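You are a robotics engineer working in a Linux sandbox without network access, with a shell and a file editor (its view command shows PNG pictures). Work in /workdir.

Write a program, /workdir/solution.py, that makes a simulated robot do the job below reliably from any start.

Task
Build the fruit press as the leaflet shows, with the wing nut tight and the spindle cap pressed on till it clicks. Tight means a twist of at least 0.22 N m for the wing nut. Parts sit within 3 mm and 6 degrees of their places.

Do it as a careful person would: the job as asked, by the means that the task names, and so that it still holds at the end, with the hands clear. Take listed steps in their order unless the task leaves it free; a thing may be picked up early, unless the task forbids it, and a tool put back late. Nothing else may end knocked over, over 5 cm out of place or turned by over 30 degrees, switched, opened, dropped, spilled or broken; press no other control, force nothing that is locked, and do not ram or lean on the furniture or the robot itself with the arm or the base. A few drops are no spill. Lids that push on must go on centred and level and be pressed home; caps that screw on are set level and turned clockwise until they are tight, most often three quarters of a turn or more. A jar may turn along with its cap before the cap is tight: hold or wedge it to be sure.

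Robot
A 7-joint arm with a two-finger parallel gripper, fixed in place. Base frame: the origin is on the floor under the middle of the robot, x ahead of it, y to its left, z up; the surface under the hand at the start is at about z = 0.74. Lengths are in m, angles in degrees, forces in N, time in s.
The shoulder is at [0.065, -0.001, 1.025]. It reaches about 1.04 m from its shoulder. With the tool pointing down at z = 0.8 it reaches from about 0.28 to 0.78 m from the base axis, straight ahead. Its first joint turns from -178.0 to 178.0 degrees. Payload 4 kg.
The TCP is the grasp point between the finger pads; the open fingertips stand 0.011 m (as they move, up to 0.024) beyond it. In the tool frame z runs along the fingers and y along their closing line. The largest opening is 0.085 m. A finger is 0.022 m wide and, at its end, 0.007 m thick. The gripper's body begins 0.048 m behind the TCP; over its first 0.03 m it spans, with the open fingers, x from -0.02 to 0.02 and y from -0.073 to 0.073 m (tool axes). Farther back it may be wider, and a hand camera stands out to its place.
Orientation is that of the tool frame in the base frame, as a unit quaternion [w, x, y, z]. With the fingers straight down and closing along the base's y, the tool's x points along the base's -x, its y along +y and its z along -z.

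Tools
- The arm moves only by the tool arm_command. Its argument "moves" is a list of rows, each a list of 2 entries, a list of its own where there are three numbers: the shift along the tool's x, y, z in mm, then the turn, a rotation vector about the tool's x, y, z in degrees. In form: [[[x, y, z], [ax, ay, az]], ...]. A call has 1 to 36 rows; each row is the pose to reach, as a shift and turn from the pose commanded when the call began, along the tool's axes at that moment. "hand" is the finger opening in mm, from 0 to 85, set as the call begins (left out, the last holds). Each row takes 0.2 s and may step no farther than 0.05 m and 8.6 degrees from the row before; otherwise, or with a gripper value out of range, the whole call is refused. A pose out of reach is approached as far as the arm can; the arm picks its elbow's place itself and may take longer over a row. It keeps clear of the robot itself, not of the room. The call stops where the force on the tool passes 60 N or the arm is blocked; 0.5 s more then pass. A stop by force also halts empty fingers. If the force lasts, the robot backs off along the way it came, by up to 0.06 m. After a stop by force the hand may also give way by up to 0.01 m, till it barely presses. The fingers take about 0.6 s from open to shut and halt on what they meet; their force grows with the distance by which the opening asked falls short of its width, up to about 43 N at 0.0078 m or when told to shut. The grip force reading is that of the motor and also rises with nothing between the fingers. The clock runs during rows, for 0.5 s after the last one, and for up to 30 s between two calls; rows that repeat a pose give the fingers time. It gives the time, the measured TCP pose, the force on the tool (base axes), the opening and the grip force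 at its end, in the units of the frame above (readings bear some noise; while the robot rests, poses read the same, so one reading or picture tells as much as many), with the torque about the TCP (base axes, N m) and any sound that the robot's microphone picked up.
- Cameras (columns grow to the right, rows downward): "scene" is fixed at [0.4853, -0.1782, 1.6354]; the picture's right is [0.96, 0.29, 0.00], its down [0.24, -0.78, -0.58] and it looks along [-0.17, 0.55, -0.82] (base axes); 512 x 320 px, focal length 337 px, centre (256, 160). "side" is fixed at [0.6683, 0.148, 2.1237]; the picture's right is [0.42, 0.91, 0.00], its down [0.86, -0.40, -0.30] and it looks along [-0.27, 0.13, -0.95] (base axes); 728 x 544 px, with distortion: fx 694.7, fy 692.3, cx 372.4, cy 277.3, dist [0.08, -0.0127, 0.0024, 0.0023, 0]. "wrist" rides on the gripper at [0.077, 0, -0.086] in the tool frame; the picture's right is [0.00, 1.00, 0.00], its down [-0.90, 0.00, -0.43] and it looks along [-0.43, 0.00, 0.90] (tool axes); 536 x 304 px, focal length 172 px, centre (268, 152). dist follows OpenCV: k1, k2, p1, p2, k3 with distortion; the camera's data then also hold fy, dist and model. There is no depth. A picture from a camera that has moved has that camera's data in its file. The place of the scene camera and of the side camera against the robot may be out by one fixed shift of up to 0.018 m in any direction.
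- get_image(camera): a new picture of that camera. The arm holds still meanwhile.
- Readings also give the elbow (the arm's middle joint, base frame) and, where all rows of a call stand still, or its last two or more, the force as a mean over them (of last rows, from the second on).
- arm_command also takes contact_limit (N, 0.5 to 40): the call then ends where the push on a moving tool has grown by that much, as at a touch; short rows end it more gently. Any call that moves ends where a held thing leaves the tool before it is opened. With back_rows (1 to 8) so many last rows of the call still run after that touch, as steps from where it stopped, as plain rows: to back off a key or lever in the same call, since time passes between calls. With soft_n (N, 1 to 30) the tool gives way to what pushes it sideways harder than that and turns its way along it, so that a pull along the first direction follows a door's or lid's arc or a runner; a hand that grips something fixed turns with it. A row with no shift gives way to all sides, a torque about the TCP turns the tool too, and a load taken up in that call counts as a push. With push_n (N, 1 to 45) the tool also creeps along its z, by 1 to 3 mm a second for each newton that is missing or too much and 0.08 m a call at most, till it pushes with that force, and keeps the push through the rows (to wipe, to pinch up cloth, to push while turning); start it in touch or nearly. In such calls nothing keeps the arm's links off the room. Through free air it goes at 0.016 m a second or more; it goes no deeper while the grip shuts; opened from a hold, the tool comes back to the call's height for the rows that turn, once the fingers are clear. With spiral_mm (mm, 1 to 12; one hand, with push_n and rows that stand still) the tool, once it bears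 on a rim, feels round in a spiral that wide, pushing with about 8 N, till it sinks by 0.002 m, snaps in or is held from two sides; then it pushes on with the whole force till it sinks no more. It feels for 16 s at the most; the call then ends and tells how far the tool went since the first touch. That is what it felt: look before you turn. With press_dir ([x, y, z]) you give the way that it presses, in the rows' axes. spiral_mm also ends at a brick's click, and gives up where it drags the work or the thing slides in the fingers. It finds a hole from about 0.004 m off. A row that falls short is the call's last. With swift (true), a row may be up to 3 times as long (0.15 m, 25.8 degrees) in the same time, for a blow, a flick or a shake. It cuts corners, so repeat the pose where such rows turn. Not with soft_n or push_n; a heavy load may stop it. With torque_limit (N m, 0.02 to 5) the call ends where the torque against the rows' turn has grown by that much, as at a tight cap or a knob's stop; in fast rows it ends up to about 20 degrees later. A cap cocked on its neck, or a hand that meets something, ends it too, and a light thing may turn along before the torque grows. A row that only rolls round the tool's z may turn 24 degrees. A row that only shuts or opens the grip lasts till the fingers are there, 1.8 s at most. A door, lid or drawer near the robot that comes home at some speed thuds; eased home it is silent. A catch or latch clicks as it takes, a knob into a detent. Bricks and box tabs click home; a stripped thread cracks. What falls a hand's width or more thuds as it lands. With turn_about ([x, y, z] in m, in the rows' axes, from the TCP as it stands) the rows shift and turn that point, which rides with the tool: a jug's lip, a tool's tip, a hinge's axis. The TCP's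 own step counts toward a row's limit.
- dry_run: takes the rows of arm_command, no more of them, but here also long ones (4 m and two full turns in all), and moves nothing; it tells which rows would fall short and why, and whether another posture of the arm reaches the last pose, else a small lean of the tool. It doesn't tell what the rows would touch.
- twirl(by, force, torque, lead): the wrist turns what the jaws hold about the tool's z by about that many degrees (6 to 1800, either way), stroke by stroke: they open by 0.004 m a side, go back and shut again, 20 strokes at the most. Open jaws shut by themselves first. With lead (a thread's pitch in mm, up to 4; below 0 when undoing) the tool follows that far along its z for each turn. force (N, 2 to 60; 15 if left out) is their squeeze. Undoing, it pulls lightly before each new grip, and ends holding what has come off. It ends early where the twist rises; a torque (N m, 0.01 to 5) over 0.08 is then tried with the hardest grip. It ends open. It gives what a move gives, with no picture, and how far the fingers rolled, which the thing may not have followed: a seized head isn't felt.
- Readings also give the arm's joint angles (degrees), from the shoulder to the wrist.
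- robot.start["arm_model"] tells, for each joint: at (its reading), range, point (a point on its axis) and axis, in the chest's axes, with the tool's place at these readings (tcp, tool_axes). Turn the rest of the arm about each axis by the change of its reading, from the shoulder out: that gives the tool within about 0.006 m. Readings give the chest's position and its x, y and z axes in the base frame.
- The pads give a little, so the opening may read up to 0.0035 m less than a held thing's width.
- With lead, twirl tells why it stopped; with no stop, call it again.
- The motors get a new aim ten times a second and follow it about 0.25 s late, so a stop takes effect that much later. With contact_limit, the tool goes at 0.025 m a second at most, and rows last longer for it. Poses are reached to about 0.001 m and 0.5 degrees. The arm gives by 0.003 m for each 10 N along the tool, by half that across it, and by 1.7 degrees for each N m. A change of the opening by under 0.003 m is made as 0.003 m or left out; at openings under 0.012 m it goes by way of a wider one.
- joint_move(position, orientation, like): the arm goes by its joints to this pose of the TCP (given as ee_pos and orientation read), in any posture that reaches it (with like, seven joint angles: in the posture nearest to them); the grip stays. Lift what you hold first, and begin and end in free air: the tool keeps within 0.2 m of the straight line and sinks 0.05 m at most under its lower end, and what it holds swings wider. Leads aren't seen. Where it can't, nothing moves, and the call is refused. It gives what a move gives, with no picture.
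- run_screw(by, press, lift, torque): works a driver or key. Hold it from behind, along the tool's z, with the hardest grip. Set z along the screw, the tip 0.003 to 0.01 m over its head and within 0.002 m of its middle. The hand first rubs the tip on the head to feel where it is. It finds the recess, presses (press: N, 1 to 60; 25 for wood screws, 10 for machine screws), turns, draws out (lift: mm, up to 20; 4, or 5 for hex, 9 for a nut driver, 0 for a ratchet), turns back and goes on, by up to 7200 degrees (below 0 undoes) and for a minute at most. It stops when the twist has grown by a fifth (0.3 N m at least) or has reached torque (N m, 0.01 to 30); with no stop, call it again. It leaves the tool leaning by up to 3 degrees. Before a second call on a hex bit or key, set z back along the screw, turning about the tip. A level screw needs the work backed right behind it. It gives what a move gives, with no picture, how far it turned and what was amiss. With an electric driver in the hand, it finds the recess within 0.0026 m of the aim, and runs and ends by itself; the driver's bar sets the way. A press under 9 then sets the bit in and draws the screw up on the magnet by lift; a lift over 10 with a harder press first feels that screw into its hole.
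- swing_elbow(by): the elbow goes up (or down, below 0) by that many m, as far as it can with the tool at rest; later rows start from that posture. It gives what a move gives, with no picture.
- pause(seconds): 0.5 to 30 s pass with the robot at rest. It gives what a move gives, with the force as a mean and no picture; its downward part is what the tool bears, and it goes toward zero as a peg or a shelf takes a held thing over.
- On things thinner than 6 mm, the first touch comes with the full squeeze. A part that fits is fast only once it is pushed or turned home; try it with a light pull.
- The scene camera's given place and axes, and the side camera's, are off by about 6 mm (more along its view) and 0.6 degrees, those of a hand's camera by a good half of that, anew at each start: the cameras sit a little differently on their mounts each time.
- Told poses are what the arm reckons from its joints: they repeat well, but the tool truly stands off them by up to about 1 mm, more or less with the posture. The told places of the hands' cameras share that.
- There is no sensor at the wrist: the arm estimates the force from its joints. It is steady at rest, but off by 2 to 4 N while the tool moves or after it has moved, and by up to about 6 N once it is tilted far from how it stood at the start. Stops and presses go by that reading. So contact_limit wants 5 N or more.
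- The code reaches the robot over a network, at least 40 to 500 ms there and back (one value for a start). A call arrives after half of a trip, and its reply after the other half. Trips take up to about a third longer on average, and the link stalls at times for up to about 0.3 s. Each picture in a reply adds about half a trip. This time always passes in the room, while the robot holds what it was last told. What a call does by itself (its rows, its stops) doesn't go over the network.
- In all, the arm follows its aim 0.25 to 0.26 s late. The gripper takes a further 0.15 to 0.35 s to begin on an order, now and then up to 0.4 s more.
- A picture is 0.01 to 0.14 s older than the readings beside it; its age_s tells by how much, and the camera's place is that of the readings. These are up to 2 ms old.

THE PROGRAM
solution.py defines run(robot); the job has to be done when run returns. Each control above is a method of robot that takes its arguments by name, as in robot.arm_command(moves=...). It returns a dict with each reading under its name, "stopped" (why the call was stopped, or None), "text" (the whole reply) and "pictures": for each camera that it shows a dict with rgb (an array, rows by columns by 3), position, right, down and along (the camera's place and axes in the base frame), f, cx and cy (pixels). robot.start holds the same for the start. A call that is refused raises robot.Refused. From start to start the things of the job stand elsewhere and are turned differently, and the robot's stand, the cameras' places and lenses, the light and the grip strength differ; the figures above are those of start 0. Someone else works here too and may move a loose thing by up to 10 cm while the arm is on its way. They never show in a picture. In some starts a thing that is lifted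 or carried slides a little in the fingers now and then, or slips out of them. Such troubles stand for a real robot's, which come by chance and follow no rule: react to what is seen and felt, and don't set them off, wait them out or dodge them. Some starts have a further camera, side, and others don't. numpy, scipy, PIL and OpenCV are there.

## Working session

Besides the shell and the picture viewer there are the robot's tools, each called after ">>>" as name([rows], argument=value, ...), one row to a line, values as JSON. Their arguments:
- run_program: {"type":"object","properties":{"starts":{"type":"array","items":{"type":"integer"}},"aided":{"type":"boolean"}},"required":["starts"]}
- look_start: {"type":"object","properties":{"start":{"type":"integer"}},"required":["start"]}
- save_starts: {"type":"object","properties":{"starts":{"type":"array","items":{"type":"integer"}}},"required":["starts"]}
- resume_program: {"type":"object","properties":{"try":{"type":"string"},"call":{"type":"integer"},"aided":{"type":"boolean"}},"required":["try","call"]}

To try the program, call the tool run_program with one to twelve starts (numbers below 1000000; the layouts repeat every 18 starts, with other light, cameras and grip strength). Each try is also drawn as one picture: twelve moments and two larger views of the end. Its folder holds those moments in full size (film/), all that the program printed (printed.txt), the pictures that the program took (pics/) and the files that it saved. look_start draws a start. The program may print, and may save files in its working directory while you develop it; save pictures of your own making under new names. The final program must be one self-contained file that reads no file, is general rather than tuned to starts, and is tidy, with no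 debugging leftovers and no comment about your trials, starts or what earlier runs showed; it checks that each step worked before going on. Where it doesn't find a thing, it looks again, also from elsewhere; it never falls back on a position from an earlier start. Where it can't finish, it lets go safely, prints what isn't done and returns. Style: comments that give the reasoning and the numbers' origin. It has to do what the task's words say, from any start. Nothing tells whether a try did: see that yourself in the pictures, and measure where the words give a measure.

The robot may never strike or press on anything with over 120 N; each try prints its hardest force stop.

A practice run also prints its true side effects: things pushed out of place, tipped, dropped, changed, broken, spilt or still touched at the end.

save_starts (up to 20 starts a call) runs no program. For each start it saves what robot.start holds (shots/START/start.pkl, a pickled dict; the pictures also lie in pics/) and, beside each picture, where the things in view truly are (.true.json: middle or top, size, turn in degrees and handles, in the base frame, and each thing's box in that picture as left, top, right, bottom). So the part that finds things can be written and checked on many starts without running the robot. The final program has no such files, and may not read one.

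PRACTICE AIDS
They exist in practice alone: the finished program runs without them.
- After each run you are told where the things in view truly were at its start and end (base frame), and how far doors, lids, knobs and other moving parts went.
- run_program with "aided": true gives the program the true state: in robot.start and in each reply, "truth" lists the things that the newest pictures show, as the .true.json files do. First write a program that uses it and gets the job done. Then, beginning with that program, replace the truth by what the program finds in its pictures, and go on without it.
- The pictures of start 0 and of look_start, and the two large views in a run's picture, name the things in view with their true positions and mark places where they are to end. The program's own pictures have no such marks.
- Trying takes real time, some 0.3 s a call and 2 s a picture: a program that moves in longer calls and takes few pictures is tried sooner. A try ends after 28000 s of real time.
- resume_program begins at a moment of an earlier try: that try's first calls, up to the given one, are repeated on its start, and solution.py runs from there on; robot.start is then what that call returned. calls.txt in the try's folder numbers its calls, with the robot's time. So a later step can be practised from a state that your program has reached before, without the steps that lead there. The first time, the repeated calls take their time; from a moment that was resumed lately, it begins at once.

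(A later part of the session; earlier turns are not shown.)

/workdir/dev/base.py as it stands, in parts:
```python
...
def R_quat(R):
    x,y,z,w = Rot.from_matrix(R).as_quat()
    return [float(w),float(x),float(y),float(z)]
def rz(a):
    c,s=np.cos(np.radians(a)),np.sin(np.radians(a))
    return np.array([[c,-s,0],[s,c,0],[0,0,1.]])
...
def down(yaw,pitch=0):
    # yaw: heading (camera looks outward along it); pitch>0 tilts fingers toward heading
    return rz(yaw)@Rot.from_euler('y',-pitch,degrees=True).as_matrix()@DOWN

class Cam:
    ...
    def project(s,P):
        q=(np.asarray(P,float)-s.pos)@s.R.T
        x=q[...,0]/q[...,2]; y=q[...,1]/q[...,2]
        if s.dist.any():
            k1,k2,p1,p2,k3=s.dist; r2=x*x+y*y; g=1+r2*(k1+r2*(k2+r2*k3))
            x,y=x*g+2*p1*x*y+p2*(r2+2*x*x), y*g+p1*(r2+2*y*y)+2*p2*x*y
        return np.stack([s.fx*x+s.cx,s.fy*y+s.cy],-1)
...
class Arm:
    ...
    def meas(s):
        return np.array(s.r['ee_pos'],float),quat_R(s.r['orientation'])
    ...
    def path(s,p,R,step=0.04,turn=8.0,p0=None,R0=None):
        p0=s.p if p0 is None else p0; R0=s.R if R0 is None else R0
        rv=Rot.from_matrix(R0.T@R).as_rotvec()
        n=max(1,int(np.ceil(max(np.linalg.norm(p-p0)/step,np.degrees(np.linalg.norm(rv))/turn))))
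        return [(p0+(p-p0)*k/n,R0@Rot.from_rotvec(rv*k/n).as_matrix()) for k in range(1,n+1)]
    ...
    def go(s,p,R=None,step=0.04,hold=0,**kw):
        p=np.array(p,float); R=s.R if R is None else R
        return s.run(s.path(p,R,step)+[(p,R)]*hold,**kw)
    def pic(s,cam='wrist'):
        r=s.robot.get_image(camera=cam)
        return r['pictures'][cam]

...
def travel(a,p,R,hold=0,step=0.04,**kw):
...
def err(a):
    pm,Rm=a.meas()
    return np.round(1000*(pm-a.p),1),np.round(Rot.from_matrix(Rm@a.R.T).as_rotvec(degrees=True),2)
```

View /workdir/v/a.png

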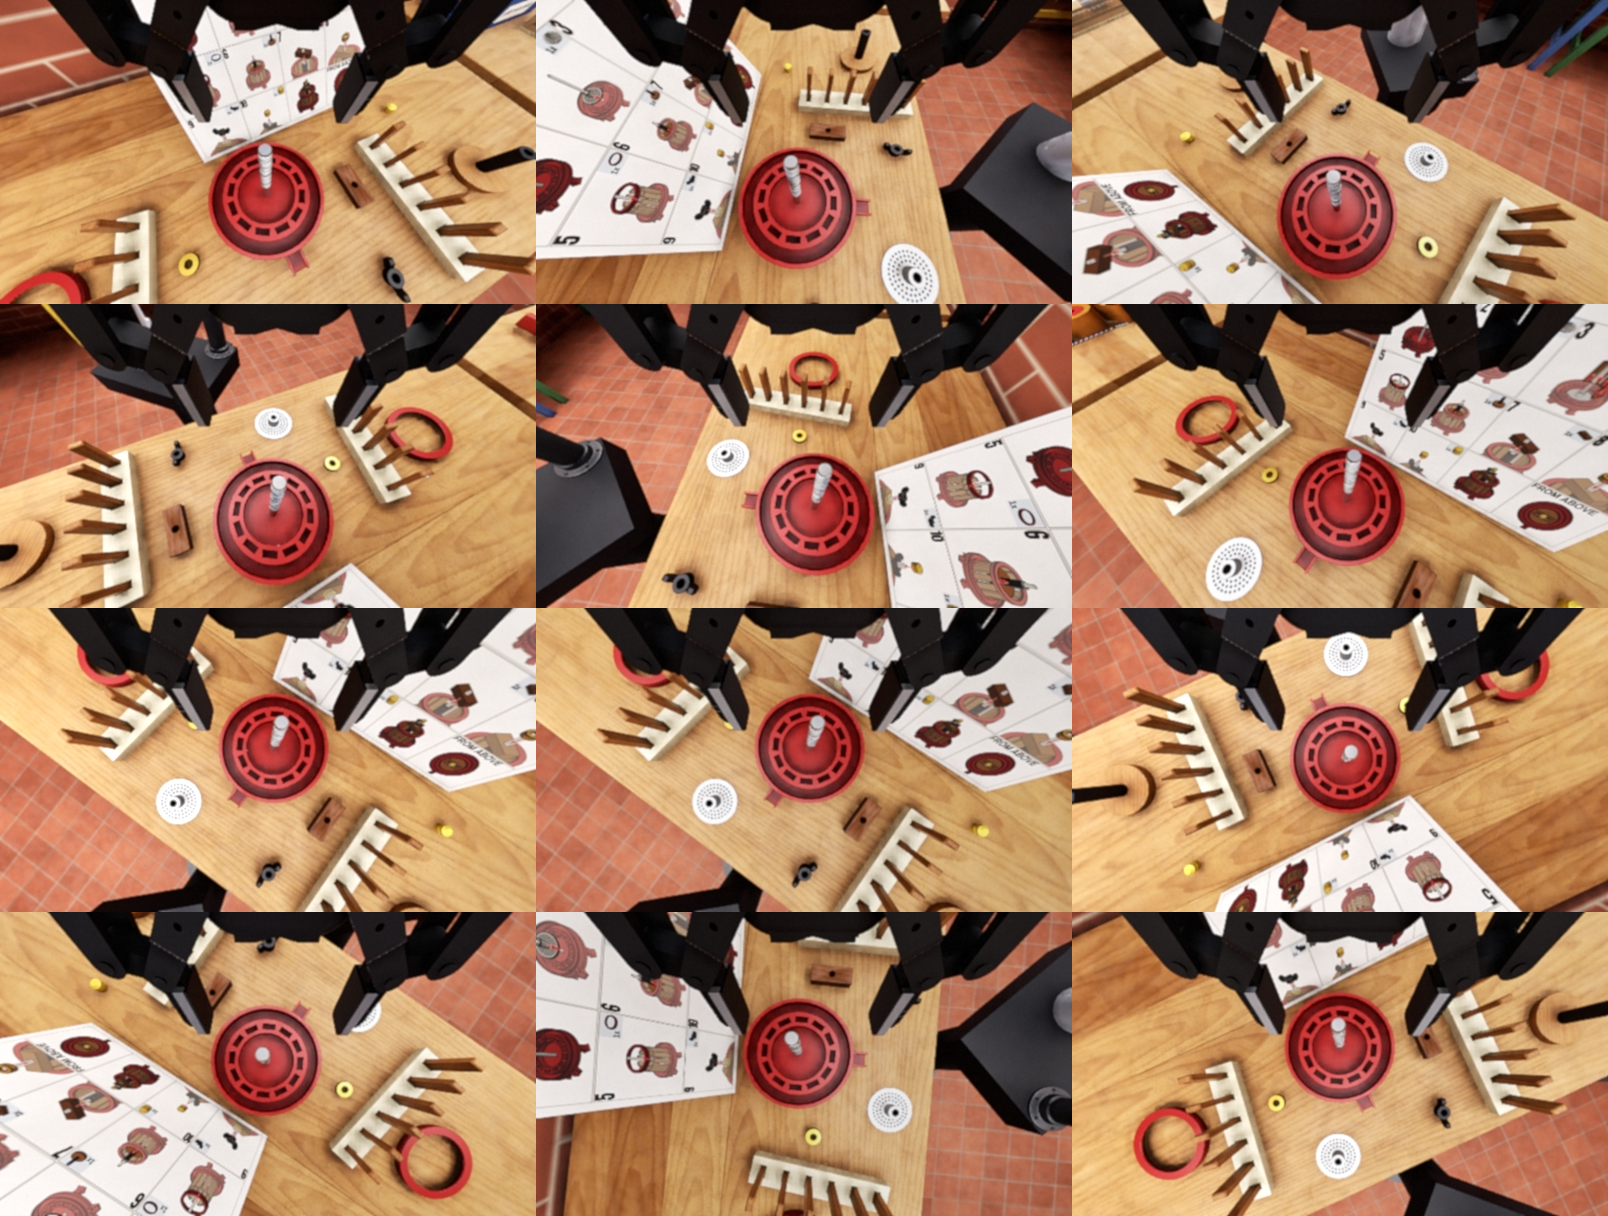

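View /workdir/v/b.png

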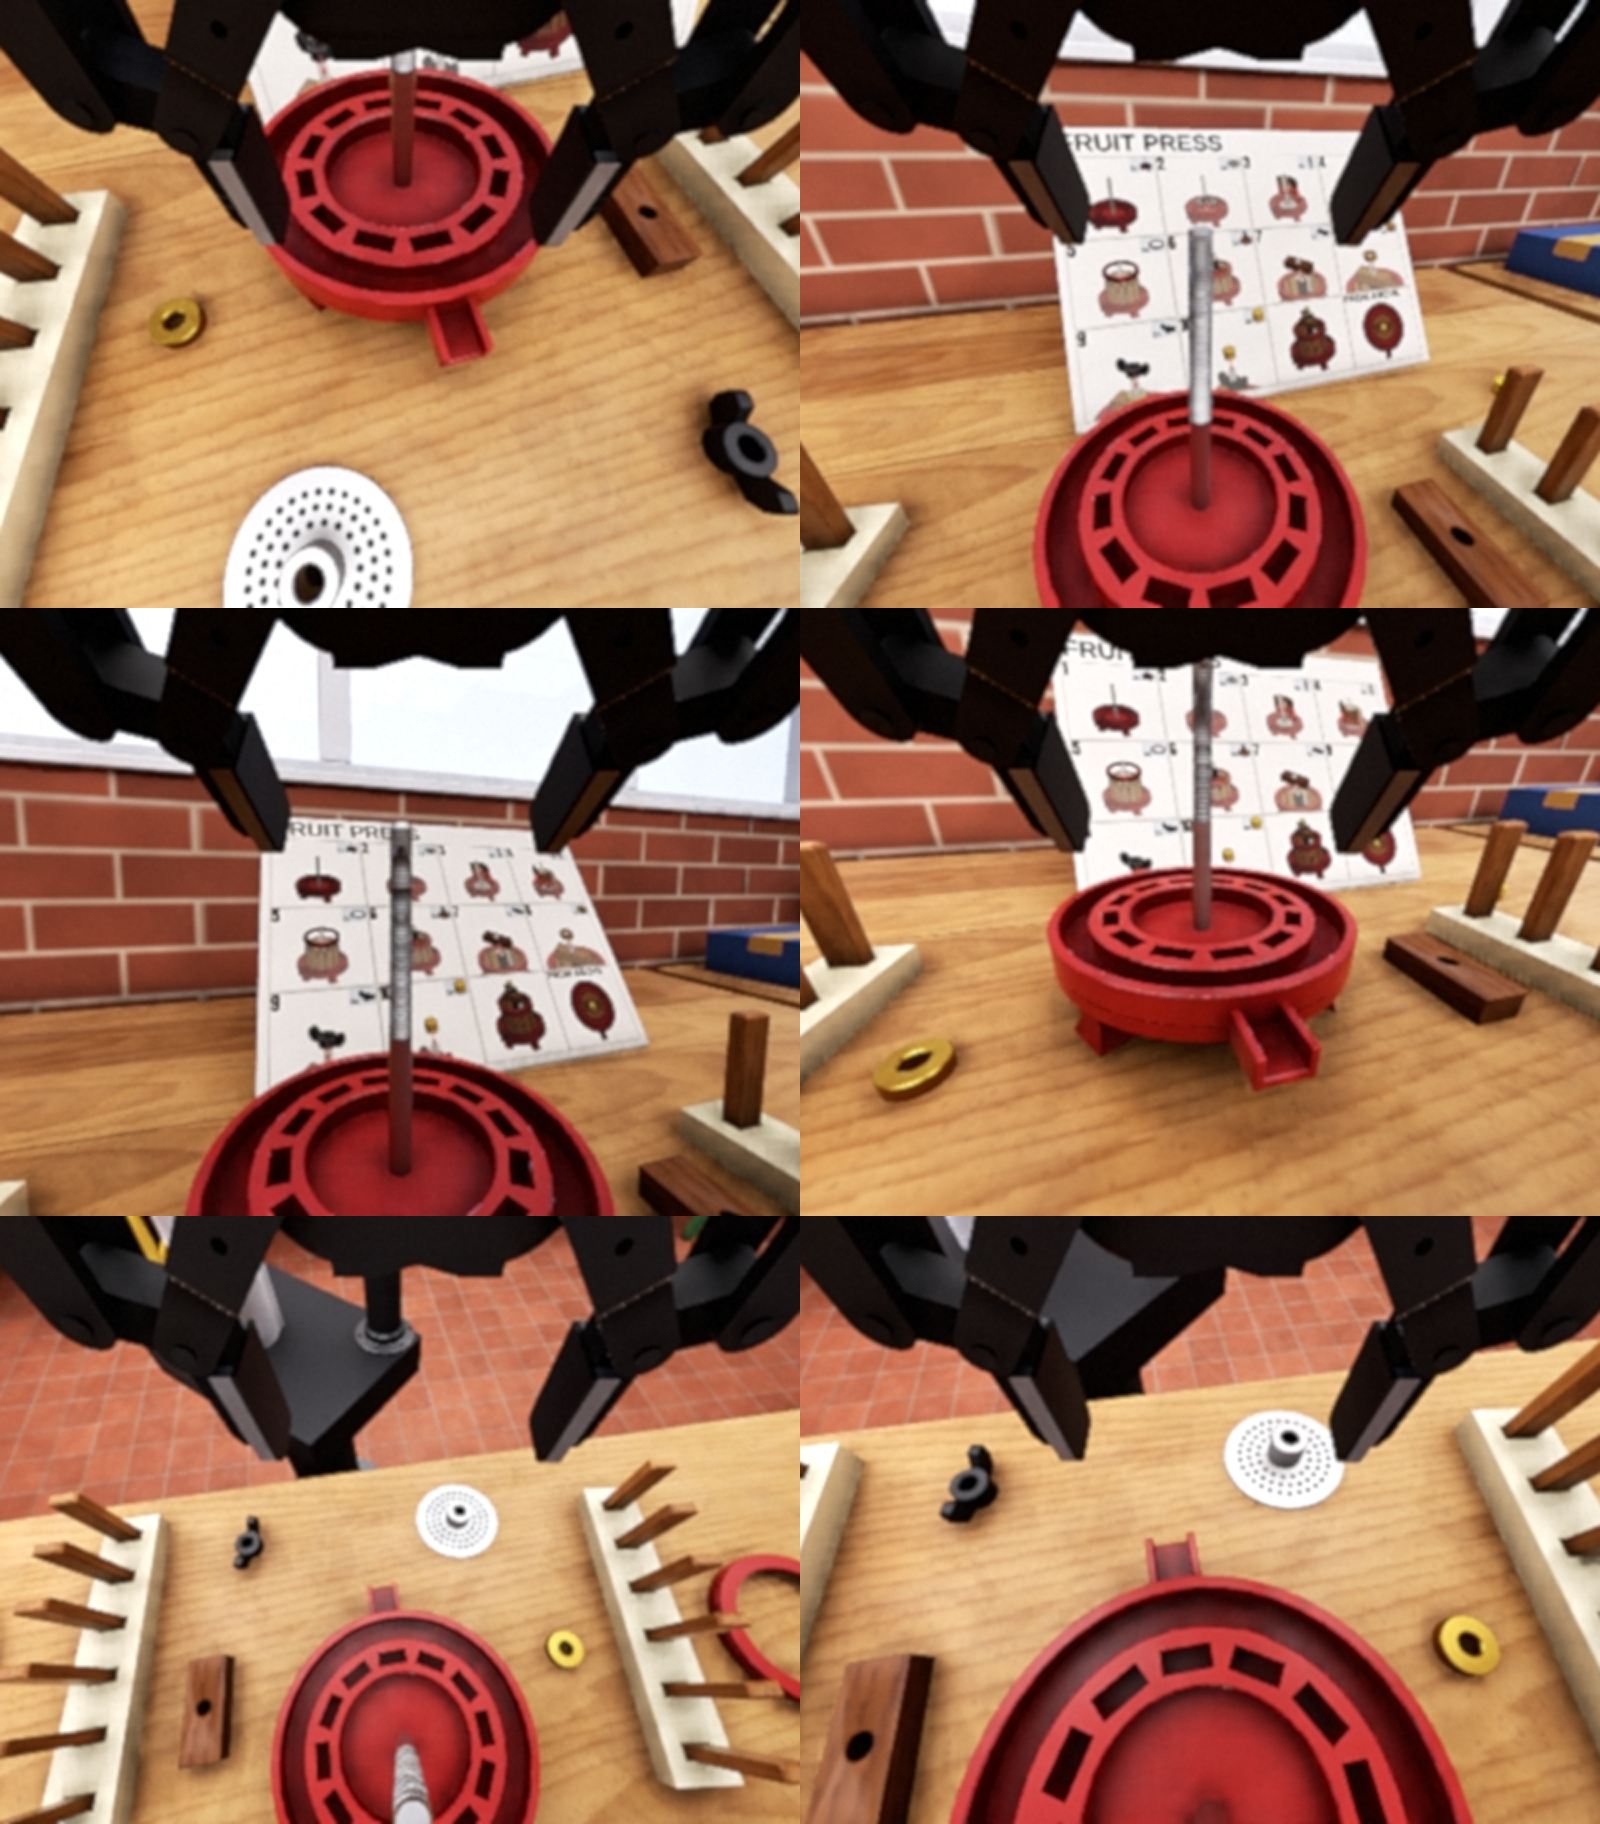

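```bash
cd /workdir; cat > dev/meas.py <<'EOF'
import sys,glob,os; sys.path.insert(0,'/workdir/dev')
from base import *
from scipy.optimize import least_squares
def load(f):
    p=json.load(open(f[:-4]+'.json')); p['rgb']=cv2.imread(f)[...,::-1].copy()
    c=Cam(p); c.cx-=0.5; c.cy-=0.5; c.name=f
    return c
import copy
def shifted(c,x):
    d=copy.copy(c); d.pos=c.pos+np.asarray(x[:3])@c.R; d.R=Rot.from_rotvec(x[3:6]).as_matrix().T@c.R
    return d
def search(img,uv,nr,span):
    s=np.arange(-span-1,span+1.01,0.5)
    pts=(uv[:,None]+s[None,:,None]*nr[:,None]).astype(np.float32)
    prof=cv2.remap(img,pts[...,0],pts[...,1],cv2.INTER_CUBIC,borderValue=np.nan)
    g=prof[:,3:]-prof[:,:-3]; sc=(s[3:]+s[:-3])/2
    g=np.nan_to_num(g,nan=-1)
    k=np.clip(g.argmax(1),1,g.shape[1]-2); i=np.arange(len(g))
    a,b,c=g[i,k-1],g[i,k],g[i,k+1]
    ok=(b>=a)&(b>=c)&(b>0)
    off=sc[k]+0.25*(a-c)/np.minimum(a-2*b+c,-1e-6)
    return off,np.where(ok,b,0)
def circ(r,z,n=48,sign=1):
    a=np.arange(n)*2*np.pi/n; u=np.c_[np.cos(a),np.sin(a),0*a]
    return u*r+[0,0,z],np.c_[-u[:,1],u[:,0],0*a],u*sign
def rect(w,h,z,nw=4,nh=2,sign=1):
    P,T,N=[],[],[]
    for s in(1,-1):
        for t in np.linspace(-.3,.3,nw): P.append([t*w,s*h/2,z]);T.append([1,0,0]);N.append([0,s*sign,0])
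        for t in np.linspace(-.15,.15,nh): P.append([s*w/2,t*h,z]);T.append([0,1,0]);N.append([s*sign,0,0])
    return np.array(P,float),np.array(T,float),np.array(N,float)
def cat(*ms): return tuple(np.concatenate(x) for x in zip(*ms))
def place(m,R,t): return m[0]@R.T+t,m[1]@R.T,m[2]@R.T
def match(c,img,m,span,thr):
    P,T,N=m; uv=c.project(P); t=c.project(P+1e-4*T)-uv; nr=np.c_[-t[:,1],t[:,0]]; nr/=np.linalg.norm(nr,axis=1)[:,None]
    nr*=np.sign(((c.project(P+1e-4*N)-uv)*nr).sum(1))[:,None]
    off,g=search(img,uv,nr,span)
    return uv+off[:,None]*nr,nr,g>thr
def draw(c,Ps,k=4,pad=15,col=(0,255,0)):
    uv=c.project(Ps); x0,y0=np.maximum(uv.min(0)-pad,0).astype(int); x1,y1=(uv.max(0)+pad).astype(int)
    im=cv2.resize(c.rgb[y0:y1,x0:x1,::-1],None,fx=k,fy=k,interpolation=cv2.INTER_CUBIC)
    for u,v in (uv-[x0,y0]+.5)*k-.5: cv2.circle(im,(int(round(u)),int(round(v))),1,col,-1)
    return im
def sheet(ims,cols,size=400):
    out=[]
    for im in ims:
        s=size/max(im.shape[:2]); im=cv2.resize(im,None,fx=s,fy=s,interpolation=cv2.INTER_AREA if s<1 else cv2.INTER_CUBIC)
        o=np.zeros((size,size,3),np.uint8); o[:im.shape[0],:im.shape[1]]=im[:size,:size]; out.append(o)
    while len(out)%cols: out.append(np.zeros_like(out[0]))
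    return np.vstack([np.hstack(out[i:i+cols]) for i in range(0,len(out),cols)])
EOF
cat > dev/m1.py <<'EOF'
from meas import *
cams=[load(f) for f in sorted(glob.glob('/workdir/runs/003_start0/pics/*_wrist.png'))[1:]]
def model(x):
    X,Y,yaw,z,r,w,h,ri,ro=x[6:]
    sl=cat(*[place(place(rect(w,h,z),np.eye(3),[0,r,0]),rz(30*k),0) for k in range(12)])
    return place(cat(sl,circ(ri,z),circ(ro,z,sign=-1)),rz(yaw*100),[X,Y,0])
x=np.array([0,0,0,0,0,0,0.337,0.479,-.45,0.79,0.058,0.024,0.012,0.046,0.07])
imgs=[c.rgb[...,0].astype(np.float32) for c in cams]
for it,span in enumerate([3,3,3,2,2,2,1.5,1.5]):
    use=range(12) if it<3 else range(len(cams))
    ms={i:match(shifted(cams[i],x),imgs[i],model(x),span,12) for i in use}
    def res(x):
        P=model(x)[0]
        return np.concatenate([((shifted(cams[i],x).project(P)-m[0])*m[1]).sum(1)[m[2]] for i,m in ms.items()])
    s=least_squares(res,x,loss='cauchy',f_scale=0.4,x_scale=0.001); x=s.x
    print(np.round(x*1000,2),np.median(abs(s.fun)),len(s.fun))
for i,m in ms.items():
    def r1(d):
        P=model(x)[0]+d
        return ((shifted(cams[i],x).project(P)-m[0])*m[1]).sum(1)[m[2]]
    s=least_squares(r1,np.zeros(3),loss='cauchy',f_scale=0.3,x_scale=0.001); print(i,np.round(s.x*1000,2),round(np.median(abs(s.fun)),2),len(s.fun))
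np.save('/workdir/dev/cal0.npy',x)
cv2.imwrite('/workdir/v/a.png',sheet([draw(shifted(cams[i],x),model(x)[0]) for i in (0,4,12,17)],2,600))
EOF
cd dev; python3 m1.py
```

```text
[ -43.45    1.59  -92.19   44.52   57.79   11.81  335.84  478.7  -425.6
  449.39  141.6    60.82   22.88  115.33  170.69] 1.3252586172172731 1105
[ -40.01   12.21  -92.15   59.89   52.86   10.97  335.63  478.85 -415.12
  443.29  142.52   66.44   21.54  118.59  172.27] 1.342528467571685 1185
[ -22.81   10.23    2.49   40.16   73.4    12.64  336.52  478.61 -405.51
  779.23   59.08   28.99    7.62   50.61   71.58] 1.336120622037169 1224
[ -23.65    9.7     2.1    38.53   77.6    12.68  336.42  478.65 -407.14
  780.01   58.94   30.39    7.16   50.73   71.24] 0.9045168534372494 1144
[ -24.06    9.42    2.65   37.66   79.93   16.17  336.37  478.61 -412.93
  781.5    58.6    30.79    6.65   50.54   70.54] 0.9185153767967729 1181
[ -24.02   10.52    3.51   40.78   80.98   16.55  336.18  478.41 -404.87
  783.33   58.54   31.06    5.96   50.12   69.84] 0.9035258232519938 1216
[ -24.19   10.52    3.61   40.58   81.67   17.37  336.15  478.44 -401.43
  783.55   58.68   31.39    5.65   50.07   69.71] 0.6509089497860371 988
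[ -24.52   10.5     3.19   40.28   82.91   17.94  336.18  478.5  -399.75
  783.5    58.77   31.88    5.41   50.24   69.81] 0.6459798814076285 974
0 [-0.07  0.45 -1.2 ] 0.6 71
1 [ 0.14  1.05 -2.12] 0.52 60
2 [-0.21  0.01  2.44] 0.6 63
3 [0.57 0.04 2.18] 0.56 59
4 [-0.8  -0.42  1.16] 0.53 68
5 [-0.46  0.85  1.95] 0.64 60
6 [ 0.05  0.29 -0.46] 0.56 68
7 [0.21 0.43 0.67] 0.53 69
8 [ 0.48  1.4  -0.58] 0.47 61
9 [ 0.03 -0.27  1.28] 0.63 75
10 [-0.87 -0.11 -4.42] 0.55 55
11 [-1.11 -0.12 -3.42] 0.56 47
12 [-0.38  0.    0.41] 0.49 38
13 [ 0.89  0.06 -0.46] 0.47 39
14 [-0.44 -0.84  1.46] 0.5 25
15 [ 0.83  1.31 -0.8 ] 0.27 37
16 [ 0.55  0.8  -1.53] 0.49 57
17 [ 0.2  -0.48 -0.85] 0.52 22
```

View /workdir/v/a.png

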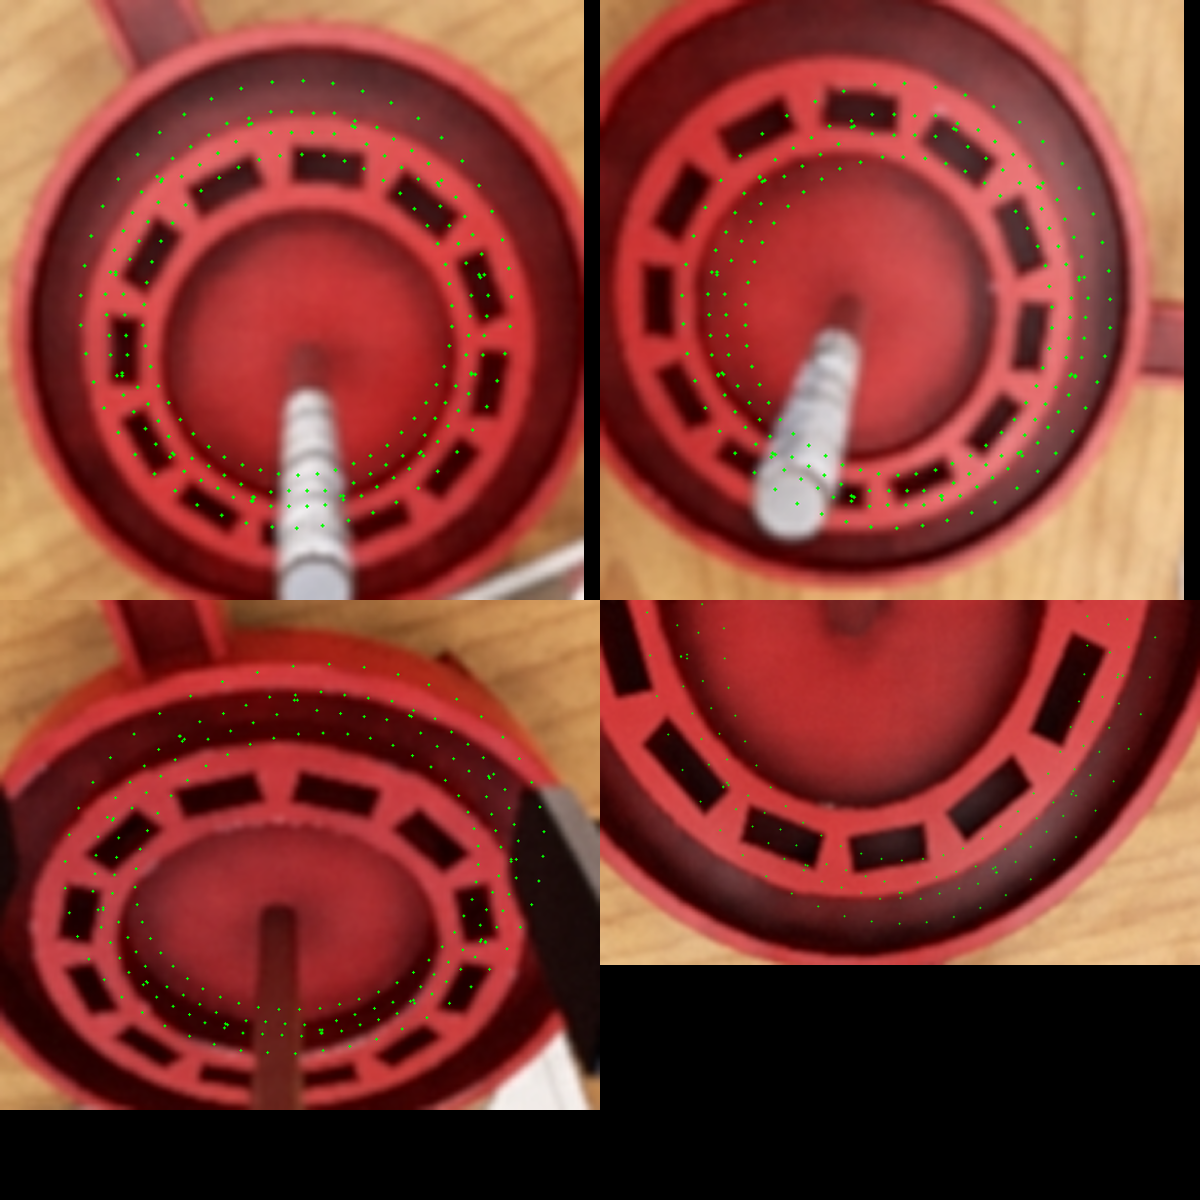

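```bash
cd /workdir/dev; sed -i 's/0.337,0.479,-.45,0.79,0.058,0.024,0.012,0.046,0.07/0.3462,0.4882,-.45,0.79,0.059,0.023,0.011,0.048,0.07/' m1.py; sed -i 's/use=range(12) if it<3 else range(len(cams))/use=range(12) if it<2 else range(len(cams))/; s/s=least_squares(res,x,loss/s=least_squares(lambda y,x0=x:np.r_[res(y),(y-x0)*(300 if it<3 else 1)],x,loss/; s/(0,4,12,17)\],2,600/(0,4,12,17)],4,380/' m1.py; python3 m1.py | tail -22
```

```text
  9.0600e+00  4.6950e+01  7.0930e+01] 0.1324717170946411 3981
[ 2.6200e+00 -4.4000e-01  9.0000e-02 -5.2400e+00  5.0700e+00 -6.4600e+00
  3.4687e+02  4.8834e+02 -4.4991e+02  7.9591e+02  5.7960e+01  2.1030e+01
  9.0600e+00  4.6950e+01  7.0930e+01] 0.13326983732539463 3981
0 [ 0.01 -0.07 -0.01] 0.1 232
1 [ 0.05 -0.04 -0.03] 0.11 230
2 [ 0.03 -0.14 -0.3 ] 0.11 230
3 [ 0.08 -0.02 -0.01] 0.11 232
4 [-0.09  0.2  -0.12] 0.12 229
5 [-0.14 -0.13  0.17] 0.12 231
6 [-0.1   0.15 -0.1 ] 0.1 234
7 [-0.09  0.13 -0.08] 0.1 234
8 [0.12 0.16 0.05] 0.08 240
9 [ 0.34 -0.02 -0.23] 0.09 240
10 [ 0.12 -0.03 -0.27] 0.09 240
11 [-0.   -0.52 -0.22] 0.08 237
12 [-0.18 -0.12  0.15] 0.14 233
13 [-0.43 -0.04  0.41] 0.18 222
14 [-0.29 -0.16  0.22] 0.17 168
15 [-0.14 -0.24  0.23] 0.23 233
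16 [-0.02  0.22  0.11] 0.09 186
17 [-0.23 -0.15 -0.56] 0.36 115
```

View /workdir/v/a.png

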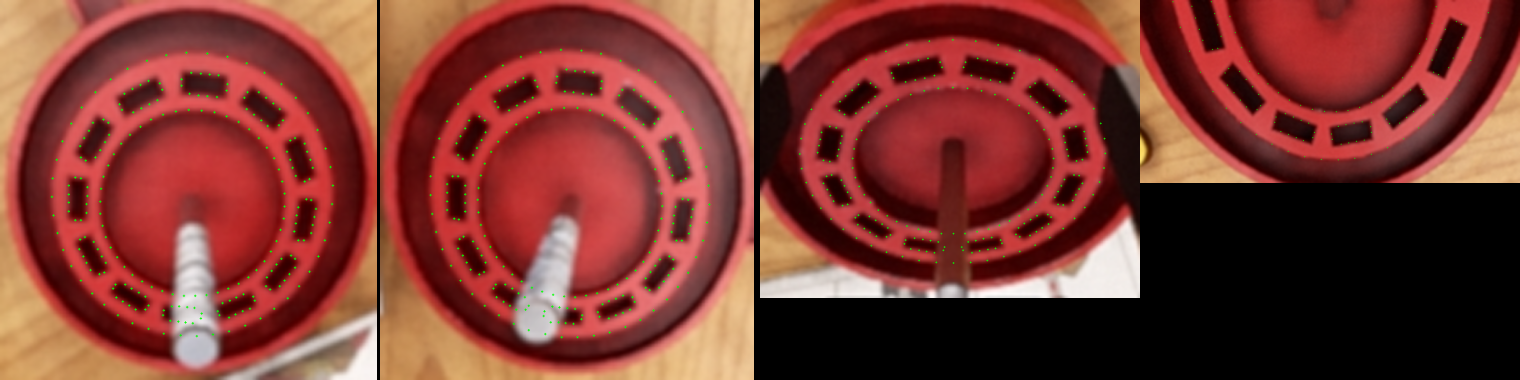

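```bash
cd /workdir/dev; sed -i '1a np.set_printoptions(suppress=True,linewidth=200)' m1.py; for g in 1.6 2.2 3; do sed "s/imgs=\[c.rgb\[...,0\].astype(np.float32) for/imgs=[255*(c.rgb[...,0].astype(np.float32)\/255)**$g for/" m1.py > m1b.py; python3 m1b.py | sed -n 8p; done
sed -i "s/imgs=\[c.rgb\[...,0\].astype(np.float32) for/imgs=[255*(c.rgb[...,0].astype(np.float32)\/255)**2.2 for/" m1.py; python3 m1.py >/dev/null
cat > m2.py <<'EOF'
from meas import *
x=np.load('cal0.npy')
def side_view(c,O,hw,z0,z1,res=0.0001):
    # rectify to the vertical plane through O that faces the camera
    d=c.pos[:2]-O[:2]; d/=np.linalg.norm(d); t=np.array([-d[1],d[0],0])
    u=np.arange(-hw,hw,res); v=np.arange(z1,z0,-res)
    P=np.r_[O[:2],0]+u[None,:,None]*t+v[:,None,None]*np.array([0,0,1.])
    m=c.project(P).astype(np.float32)
    im=cv2.remap(c.rgb[...,::-1].copy(),m[...,0],m[...,1],cv2.INTER_CUBIC)
    for z in np.arange(np.ceil(z0*100)/100,z1,0.01):
        y=int((z1-z)/res); cv2.line(im,(0,y),(15,y),(0,255,0)); cv2.putText(im,f'{z:.2f}',(16,y+4),0,0.4,(0,255,0))
    for a in np.arange(-0.01,0.011,0.005):
        X=int((a+hw)/res); cv2.line(im,(X,0),(X,15),(0,255,0))
    return im
if __name__=='__main__':
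    ims=[side_view(shifted(load(f'/workdir/runs/003_start0/pics/{k}_wrist.png'),x),x[6:8],0.025,0.77,0.965,0.0002) for k in('039','041','043','002','049')]
    cv2.imwrite('/workdir/v/a.png',np.hstack(ims))
EOF
python3 m2.py
```

```text
[   2.66   -0.59    0.1    -5.68    4.93   -6.59  346.84  488.32 -449.96  795.87   57.98   21.82    9.89   47.13   70.69] 0.12219049046869522 3989
[   2.67   -0.63    0.12   -5.83    4.9    -6.52  346.83  488.31 -449.93  795.88   57.98   22.42   10.47   47.29   70.48] 0.12020165639397465 3987
[   2.66   -0.64    0.13   -5.84    4.93   -6.51  346.81  488.3  -449.88  795.9    57.97   22.98   11.03   47.48   70.25] 0.11951735643156665 3987
```

View /workdir/v/a.png

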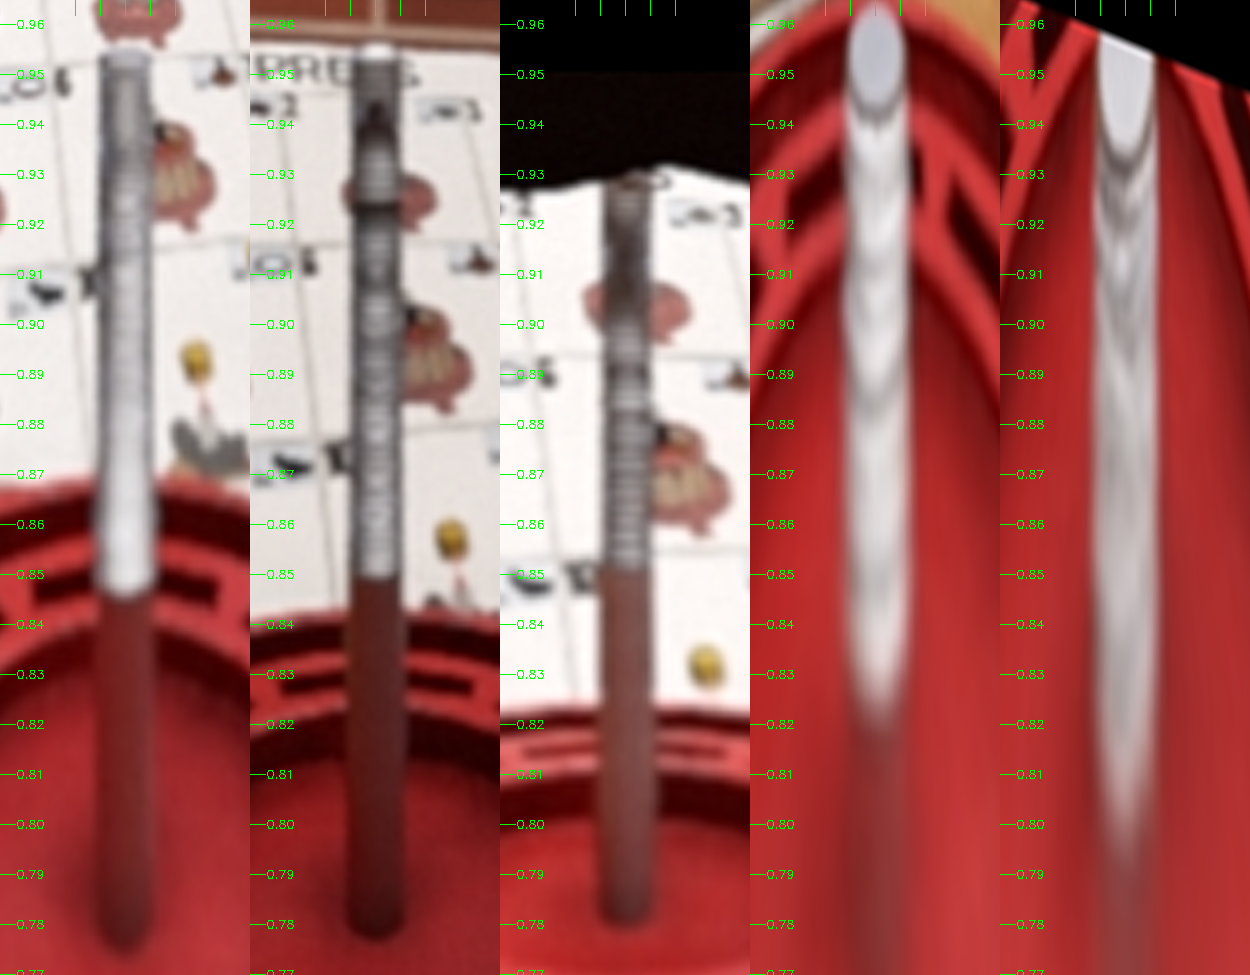

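```bash
cd /workdir; cat > dev/e3.py <<'EOF'
def run(robot):
    a=Arm(robot)
    def view(p,R,name,**kw):
        r=travel(a,p,R,hold=1,**kw); print(name,np.round(p,3),*err(a),r['joint angles'],r['stopped'])
        a.pic()
    def up(): a.go([a.p[0],a.p[1],0.92])
    travel(a,[0.284,0.253,0.92],down(10))
    view([0.284,0.253,0.79],down(10),'nut')
    up(); travel(a,[0.284,0.253,0.92],down(-45))
    view([0.284-0.00,0.253,0.785],down(-45,0),'nut')
    up(); travel(a,[0.284,0.253,0.92],down(-5,40))
    view([0.284,0.253,0.80],down(-5,40),'nut')
    view([0.26,0.255,0.79],down(-5,40),'nut')
    up(); travel(a,[0.426,0.34,0.92],down(-135))
    view([0.426,0.34,0.81],down(-135),'block')
    up(); travel(a,[0.636,0.28,0.92],down(-135))
    view([0.636,0.28,0.785],down(-135),'cap')
    up(); travel(a,[0.636,0.28,0.92],down(135,30))
    view([0.636,0.28,0.795],down(135,30),'cap')
    up(); travel(a,[0.551,0.105,0.92],down(135,0))
    view([0.551,0.105,0.84],down(135,0),'plate')
    view([0.551+0.03,0.105-0.03,0.82],down(135,35),'plate')
    a.go([0.551+0.03,0.105-0.03,0.92])
    travel(a,[0.38,0.17,0.92],down(45,30))
    view([0.33,0.12,0.86],down(45,30),'rack')
    view([0.41,0.205,0.90],down(135,0),'rack')
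    travel(a,[0.35,0.3,1.02],down(135,0))
    travel(a,[0.146,0.418,1.0],down(135,0))
    view([0.146,0.418,0.81],down(135,0),'disc')
    view([0.146,0.418,0.81],down(100,40),'disc')
    up()
    view([0.19,0.56,0.87],down(135,0),'collar')
    up()
    travel(a,[0.07,0.70,0.92],down(135,0))
    view([0.07,0.72,0.81],down(170,0),'hoop')
    view([0.07,0.70,0.83],down(170,25),'hoop')
    up()
    travel(a,[0.3,0.3,1.0],down(135,0))
    # the gripper itself, close to the side camera, at three openings
    c=Cam(robot.start['pictures']['side'])
    p=np.array([0.60,0.17,1.50])
    for name,R in [('face',np.array([[0,0,1.],[0,1,0],[-1,0,0]])),('edge',np.array([[0,0,1.],[1,0,0],[0,1,0]]))]:
        r=robot.joint_move(position=p.tolist(),orientation=R_quat(R)); a.r=r; a.p,a.R=a.meas()
        for h in ([85,40,20,0] if name=='face' else [20]):
            r=a.go(a.p,hold=3,hand=h); print(name,h,r['ee_pos'],r['orientation'],r['finger_gap'],r['grasp_force']); a.pic('side')
            if name=='face': a.pic()
EOF
cat dev/base.py dev/e3.py > solution.py
```

```text
(no output)
```

>>> run_program(starts=[0])

```text
start 0: the program ran to its end; ended at 120 s after 71 calls; force stops 0; side effects: none; picture: runs/005_start0/film.png
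truly, at the start (base frame, m): press stand middle [0.337, 0.479, 0.847], turned -45.0 degrees; drain disc middle [0.146, 0.418, 0.752], turned -35.0 degrees; pressing plate middle [0.551, 0.105, 0.782], turned -156.0 degrees; basket hoop middle [0.061, 0.736, 0.748], turned -133.0 degrees; pressing block middle [0.426, 0.34, 0.75], turned -136.0 degrees; thrust collar middle [0.205, 0.57, 0.745], turned -10.0 degrees; oak stave middle [0.22, 0.682, 0.793], turned -53.0 degrees; oak stave middle [0.491, 0.283, 0.793], turned -45.0 degrees; oak stave middle [0.115, 0.602, 0.793], turned -53.0 degrees; oak stave middle [0.397, 0.19, 0.793], turned -45.0 degrees; oak stave middle [0.522, 0.314, 0.793], turned -45.0 degrees; oak stave middle [0.15, 0.629, 0.793], turned -53.0 degrees; oak stave middle [0.428, 0.221, 0.793], turned -45.0 degrees; oak stave middle [0.045, 0.549, 0.793], turned -53.0 degrees; oak stave middle [0.185, 0.656, 0.793], turned -53.0 degrees; oak stave middle [0.459, 0.252, 0.793], turned -45.0 degrees
truly, at the end (base frame, m): press stand middle [0.337, 0.479, 0.847], turned -45.0 degrees; drain disc middle [0.146, 0.418, 0.752], turned -35.0 degrees; pressing plate middle [0.551, 0.105, 0.782], turned -156.0 degrees; basket hoop middle [0.061, 0.736, 0.748], turned -133.0 degrees; pressing block middle [0.426, 0.34, 0.75], turned -136.0 degrees; thrust collar middle [0.205, 0.57, 0.745], turned -10.0 degrees; oak stave middle [0.22, 0.682, 0.793], turned -53.0 degrees; oak stave middle [0.491, 0.283, 0.793], turned -45.0 degrees; oak stave middle [0.115, 0.602, 0.793], turned -53.0 degrees; oak stave middle [0.397, 0.19, 0.793], turned -45.0 degrees; oak stave middle [0.522, 0.314, 0.793], turned -45.0 degrees; oak stave middle [0.15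, 0.629, 0.793], turned -53.0 degrees; oak stave middle [0.428, 0.221, 0.793], turned -45.0 degrees; oak stave middle [0.045, 0.549, 0.793], turned -53.0 degrees; oak stave middle [0.185, 0.656, 0.793], turned -53.0 degrees; oak stave middle [0.459, 0.252, 0.793], turned -45.0 degrees
6, -13.7, 23.4, 100.7] None
nut [0.284 0.253 0.8  ] [-0.2 -0.6 -0.3] [ 0.03 -0.03 -0.11] [88.1, 39.1, 5.0, 139.9, 89.2, 36.8, 1.9] None
nut [0.26  0.255 0.79 ] [ 0.7 -0.6 -0.1] [ 0.03  0.08 -0.11] [91.3, 41.1, 2.8, 139.7, 86.5, 38.0, -1.1] None
block [0.426 0.34  0.81 ] [ 0.  -0.7 -0.5] [0.   0.   0.03] [45.7, 41.1, 4.7, 94.0, -4.4, 45.0, 6.1] None
cap [0.636 0.28  0.785] [ 0.1 -0.5 -1. ] [0.   0.   0.13] [28.7, 59.2, 7.0, 58.6, -6.7, 62.5, 23.1] None
cap [0.636 0.28  0.795] [-0.2 -0.2  0.5] [-0.19 -0.04 -0.14] [15.7, 73.1, 7.8, 32.3, -32.3, 92.4, -53.8] None
plate [0.551 0.105 0.84 ] [-0.2 -0.5  0. ] [0.26 0.02 0.23] [24.0, 39.3, 19.7, 92.5, -16.3, 51.0, -42.9] None
plate [0.581 0.075 0.82 ] [ 0.6 -0.1  0.5] [ 0.    0.03 -0.  ] [-1.2, 62.0, 8.4, 56.3, -28.1, 91.6, -31.3] None
short [0.0324 0.0323 0.0389] t: 57.1
ee_pos: [0.3624, 0.1523, 0.8989]
orientation: [0.238, -0.371, 0.892, 0.098]
ft_force: [0.5, -0.3, 0.8]
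ft_torque: [-0.06, 0.24, -0.01]
finger_gap: 0.0851
grasp_force: 0.0
joint angles: [9.5, 6.5, -3.1, 144.7, -78.7, 15.4, -72.5]
elbow: [0.1071, 0.002, 1.4429]
out of reach, approached as far as the arm can: row 2 (row 2: joint 4 at its end (1 is at the shoulder); short by 0.029 m and 0.0 degrees)
joints allow a turn about the tool's z of: [100.0, -360.0]
chest position: [0.0001, -0.0, 1.0249]
chest axes: [[1.0, 0.0, 0.0], [0.0, 1.0, 0.0], [0.0, 0.0, 1.0]]
rack [0.33 0.12 0.86] [0. 0. 0.] [0. 0. 0.] [9.5, 6.5, -3.1, 144.7, -78.7, 15.4, -72.5] None
rack [0.41  0.205 0.9  ] [ 0.1 -1.1 -0.1] [ 0.11 -0.04 -0.03] [34.4, 22.9, 5.9, 107.3, -3.1, 49.8, -71.9] None
disc [0.146 0.418 0.81 ] [ 0.3 -0.5  0.3] [ 0.11 -0.04 -0.13] [75.4, 34.6, -4.0, 108.7, 3.8, 36.7, -126.8] None
disc [0.146 0.418 0.81 ] [0.3 0.5 1.1] [ 0.29 -0.25  0.  ] [31.0, 46.4, -42.4, 142.2, -3.9, -31.5, -130.8] None
collar [0.19 0.56 0.87] [ 0.5 -0.1  0.8] [ 0.04  0.11 -0.39] [66.2, 46.6, -20.6, 72.2, 16.4, 64.1, -133.4] None
hoop [0.07 0.72 0.81] [1.3 0.4 0.9] [0.12 0.1  0.02] [86.6, 75.6, -18.2, 17.6, 17.5, 87.5, -102.1] None
hoop [0.07 0.7  0.83] [0.8 0.2 1.7] [ 0.23 -0.1  -0.04] [69.5, 70.2, -34.2, 37.1, 7.2, 75.3, -93.9] None
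face 85 [0.5995, 0.1704, 1.4998] [0.706, 0.001, 0.708, 0.001] 0.0851 0.0
face 40 [0.5995, 0.1705, 1.4997] [0.707, -0.001, 0.707, 0.0] 0.0403 0.0
face 20 [0.5997, 0.1692, 1.4998] [0.707, -0.001, 0.707, -0.001] 0.0198 0.1
face 0 [0.5997, 0.1703, 1.4996] [0.707, -0.001, 0.707, -0.001] 0.0 34.7
edge 20 [0.6002, 0.1698, 1.4998] [0.501, 0.501, 0.499, 0.499] 0.0201 0.1
```

```bash
cd /workdir/dev; cat > m3.py <<'EOF'
from meas import *
x=np.load('cal0.npy')
fs=sorted(glob.glob('/workdir/runs/005_start0/pics/*_wrist.png'))[1:]
print([f[-13:-10] for f in fs])
ims=[]
for f,P,r in zip(fs,[[0.284,0.253,.755]]*4+[[0.426,0.34,.75]]+[[0.636,0.28,.75]]*2+[[0.551,0.105,.78]]*2+[[0.38,0.17,.78]]*2+[[0.146,0.418,.75]]*2+[[0.205,0.57,.745]]+[[0.061,0.736,.75]]*2,[.035]*4+[.05]+[.02]*2+[.08]*2+[.08]*2+[.05]*2+[.025]+[.08]*2):
    c=shifted(load(f),x); u=c.project(P); s=r*c.fx/((P-c.pos)@c.R[2])
    M=np.array([[-s/200,0,u[0]+s],[0,-s/200,u[1]+s]])
    im=cv2.warpAffine(c.rgb[...,::-1].copy(),M,(400,400),flags=cv2.INTER_CUBIC|cv2.WARP_INVERSE_MAP)
    if len(ims)<4: im=(255*(im/255.)**0.6).astype(np.uint8)
    ims.append(im)
cv2.imwrite('/workdir/v/a.png',sheet(ims,4,400))
fs=sorted(glob.glob('/workdir/runs/005_start0/pics/*_side.png'))[1:]
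ims=[]
for f,ax in zip(fs,[[0,1,0]]*4+[[0,1,0]]):
    c=load(f); u=np.arange(-.13,.13,.0005); v=np.arange(-.22,.04,.0005)
    P=np.array([0.6,0.17,1.5])+u[None,:,None]*np.array(ax)+v[:,None,None]*np.array([1.,0,0]); m=c.project(P).astype(np.float32)
    im=cv2.remap(c.rgb[...,::-1].copy(),m[...,0],m[...,1],cv2.INTER_CUBIC); im=(255*(im/255.)**0.7).astype(np.uint8)
    for a in range(0,520,20):
        for b in range(0,520,20): cv2.circle(im,(a,b),1,(0,0,255) if a==260 or b==440 else (0,255,0),-1)
    ims.append(im)
cv2.imwrite('/workdir/v/b.png',sheet(ims,3,520))
EOF
python3 m3.py
```

```text
['003', '008', '014', '016', '022', '027', '032', '037', '039', '045', '047', '052', '055', '058', '064', '066', '074', '078', '081', '085']
```

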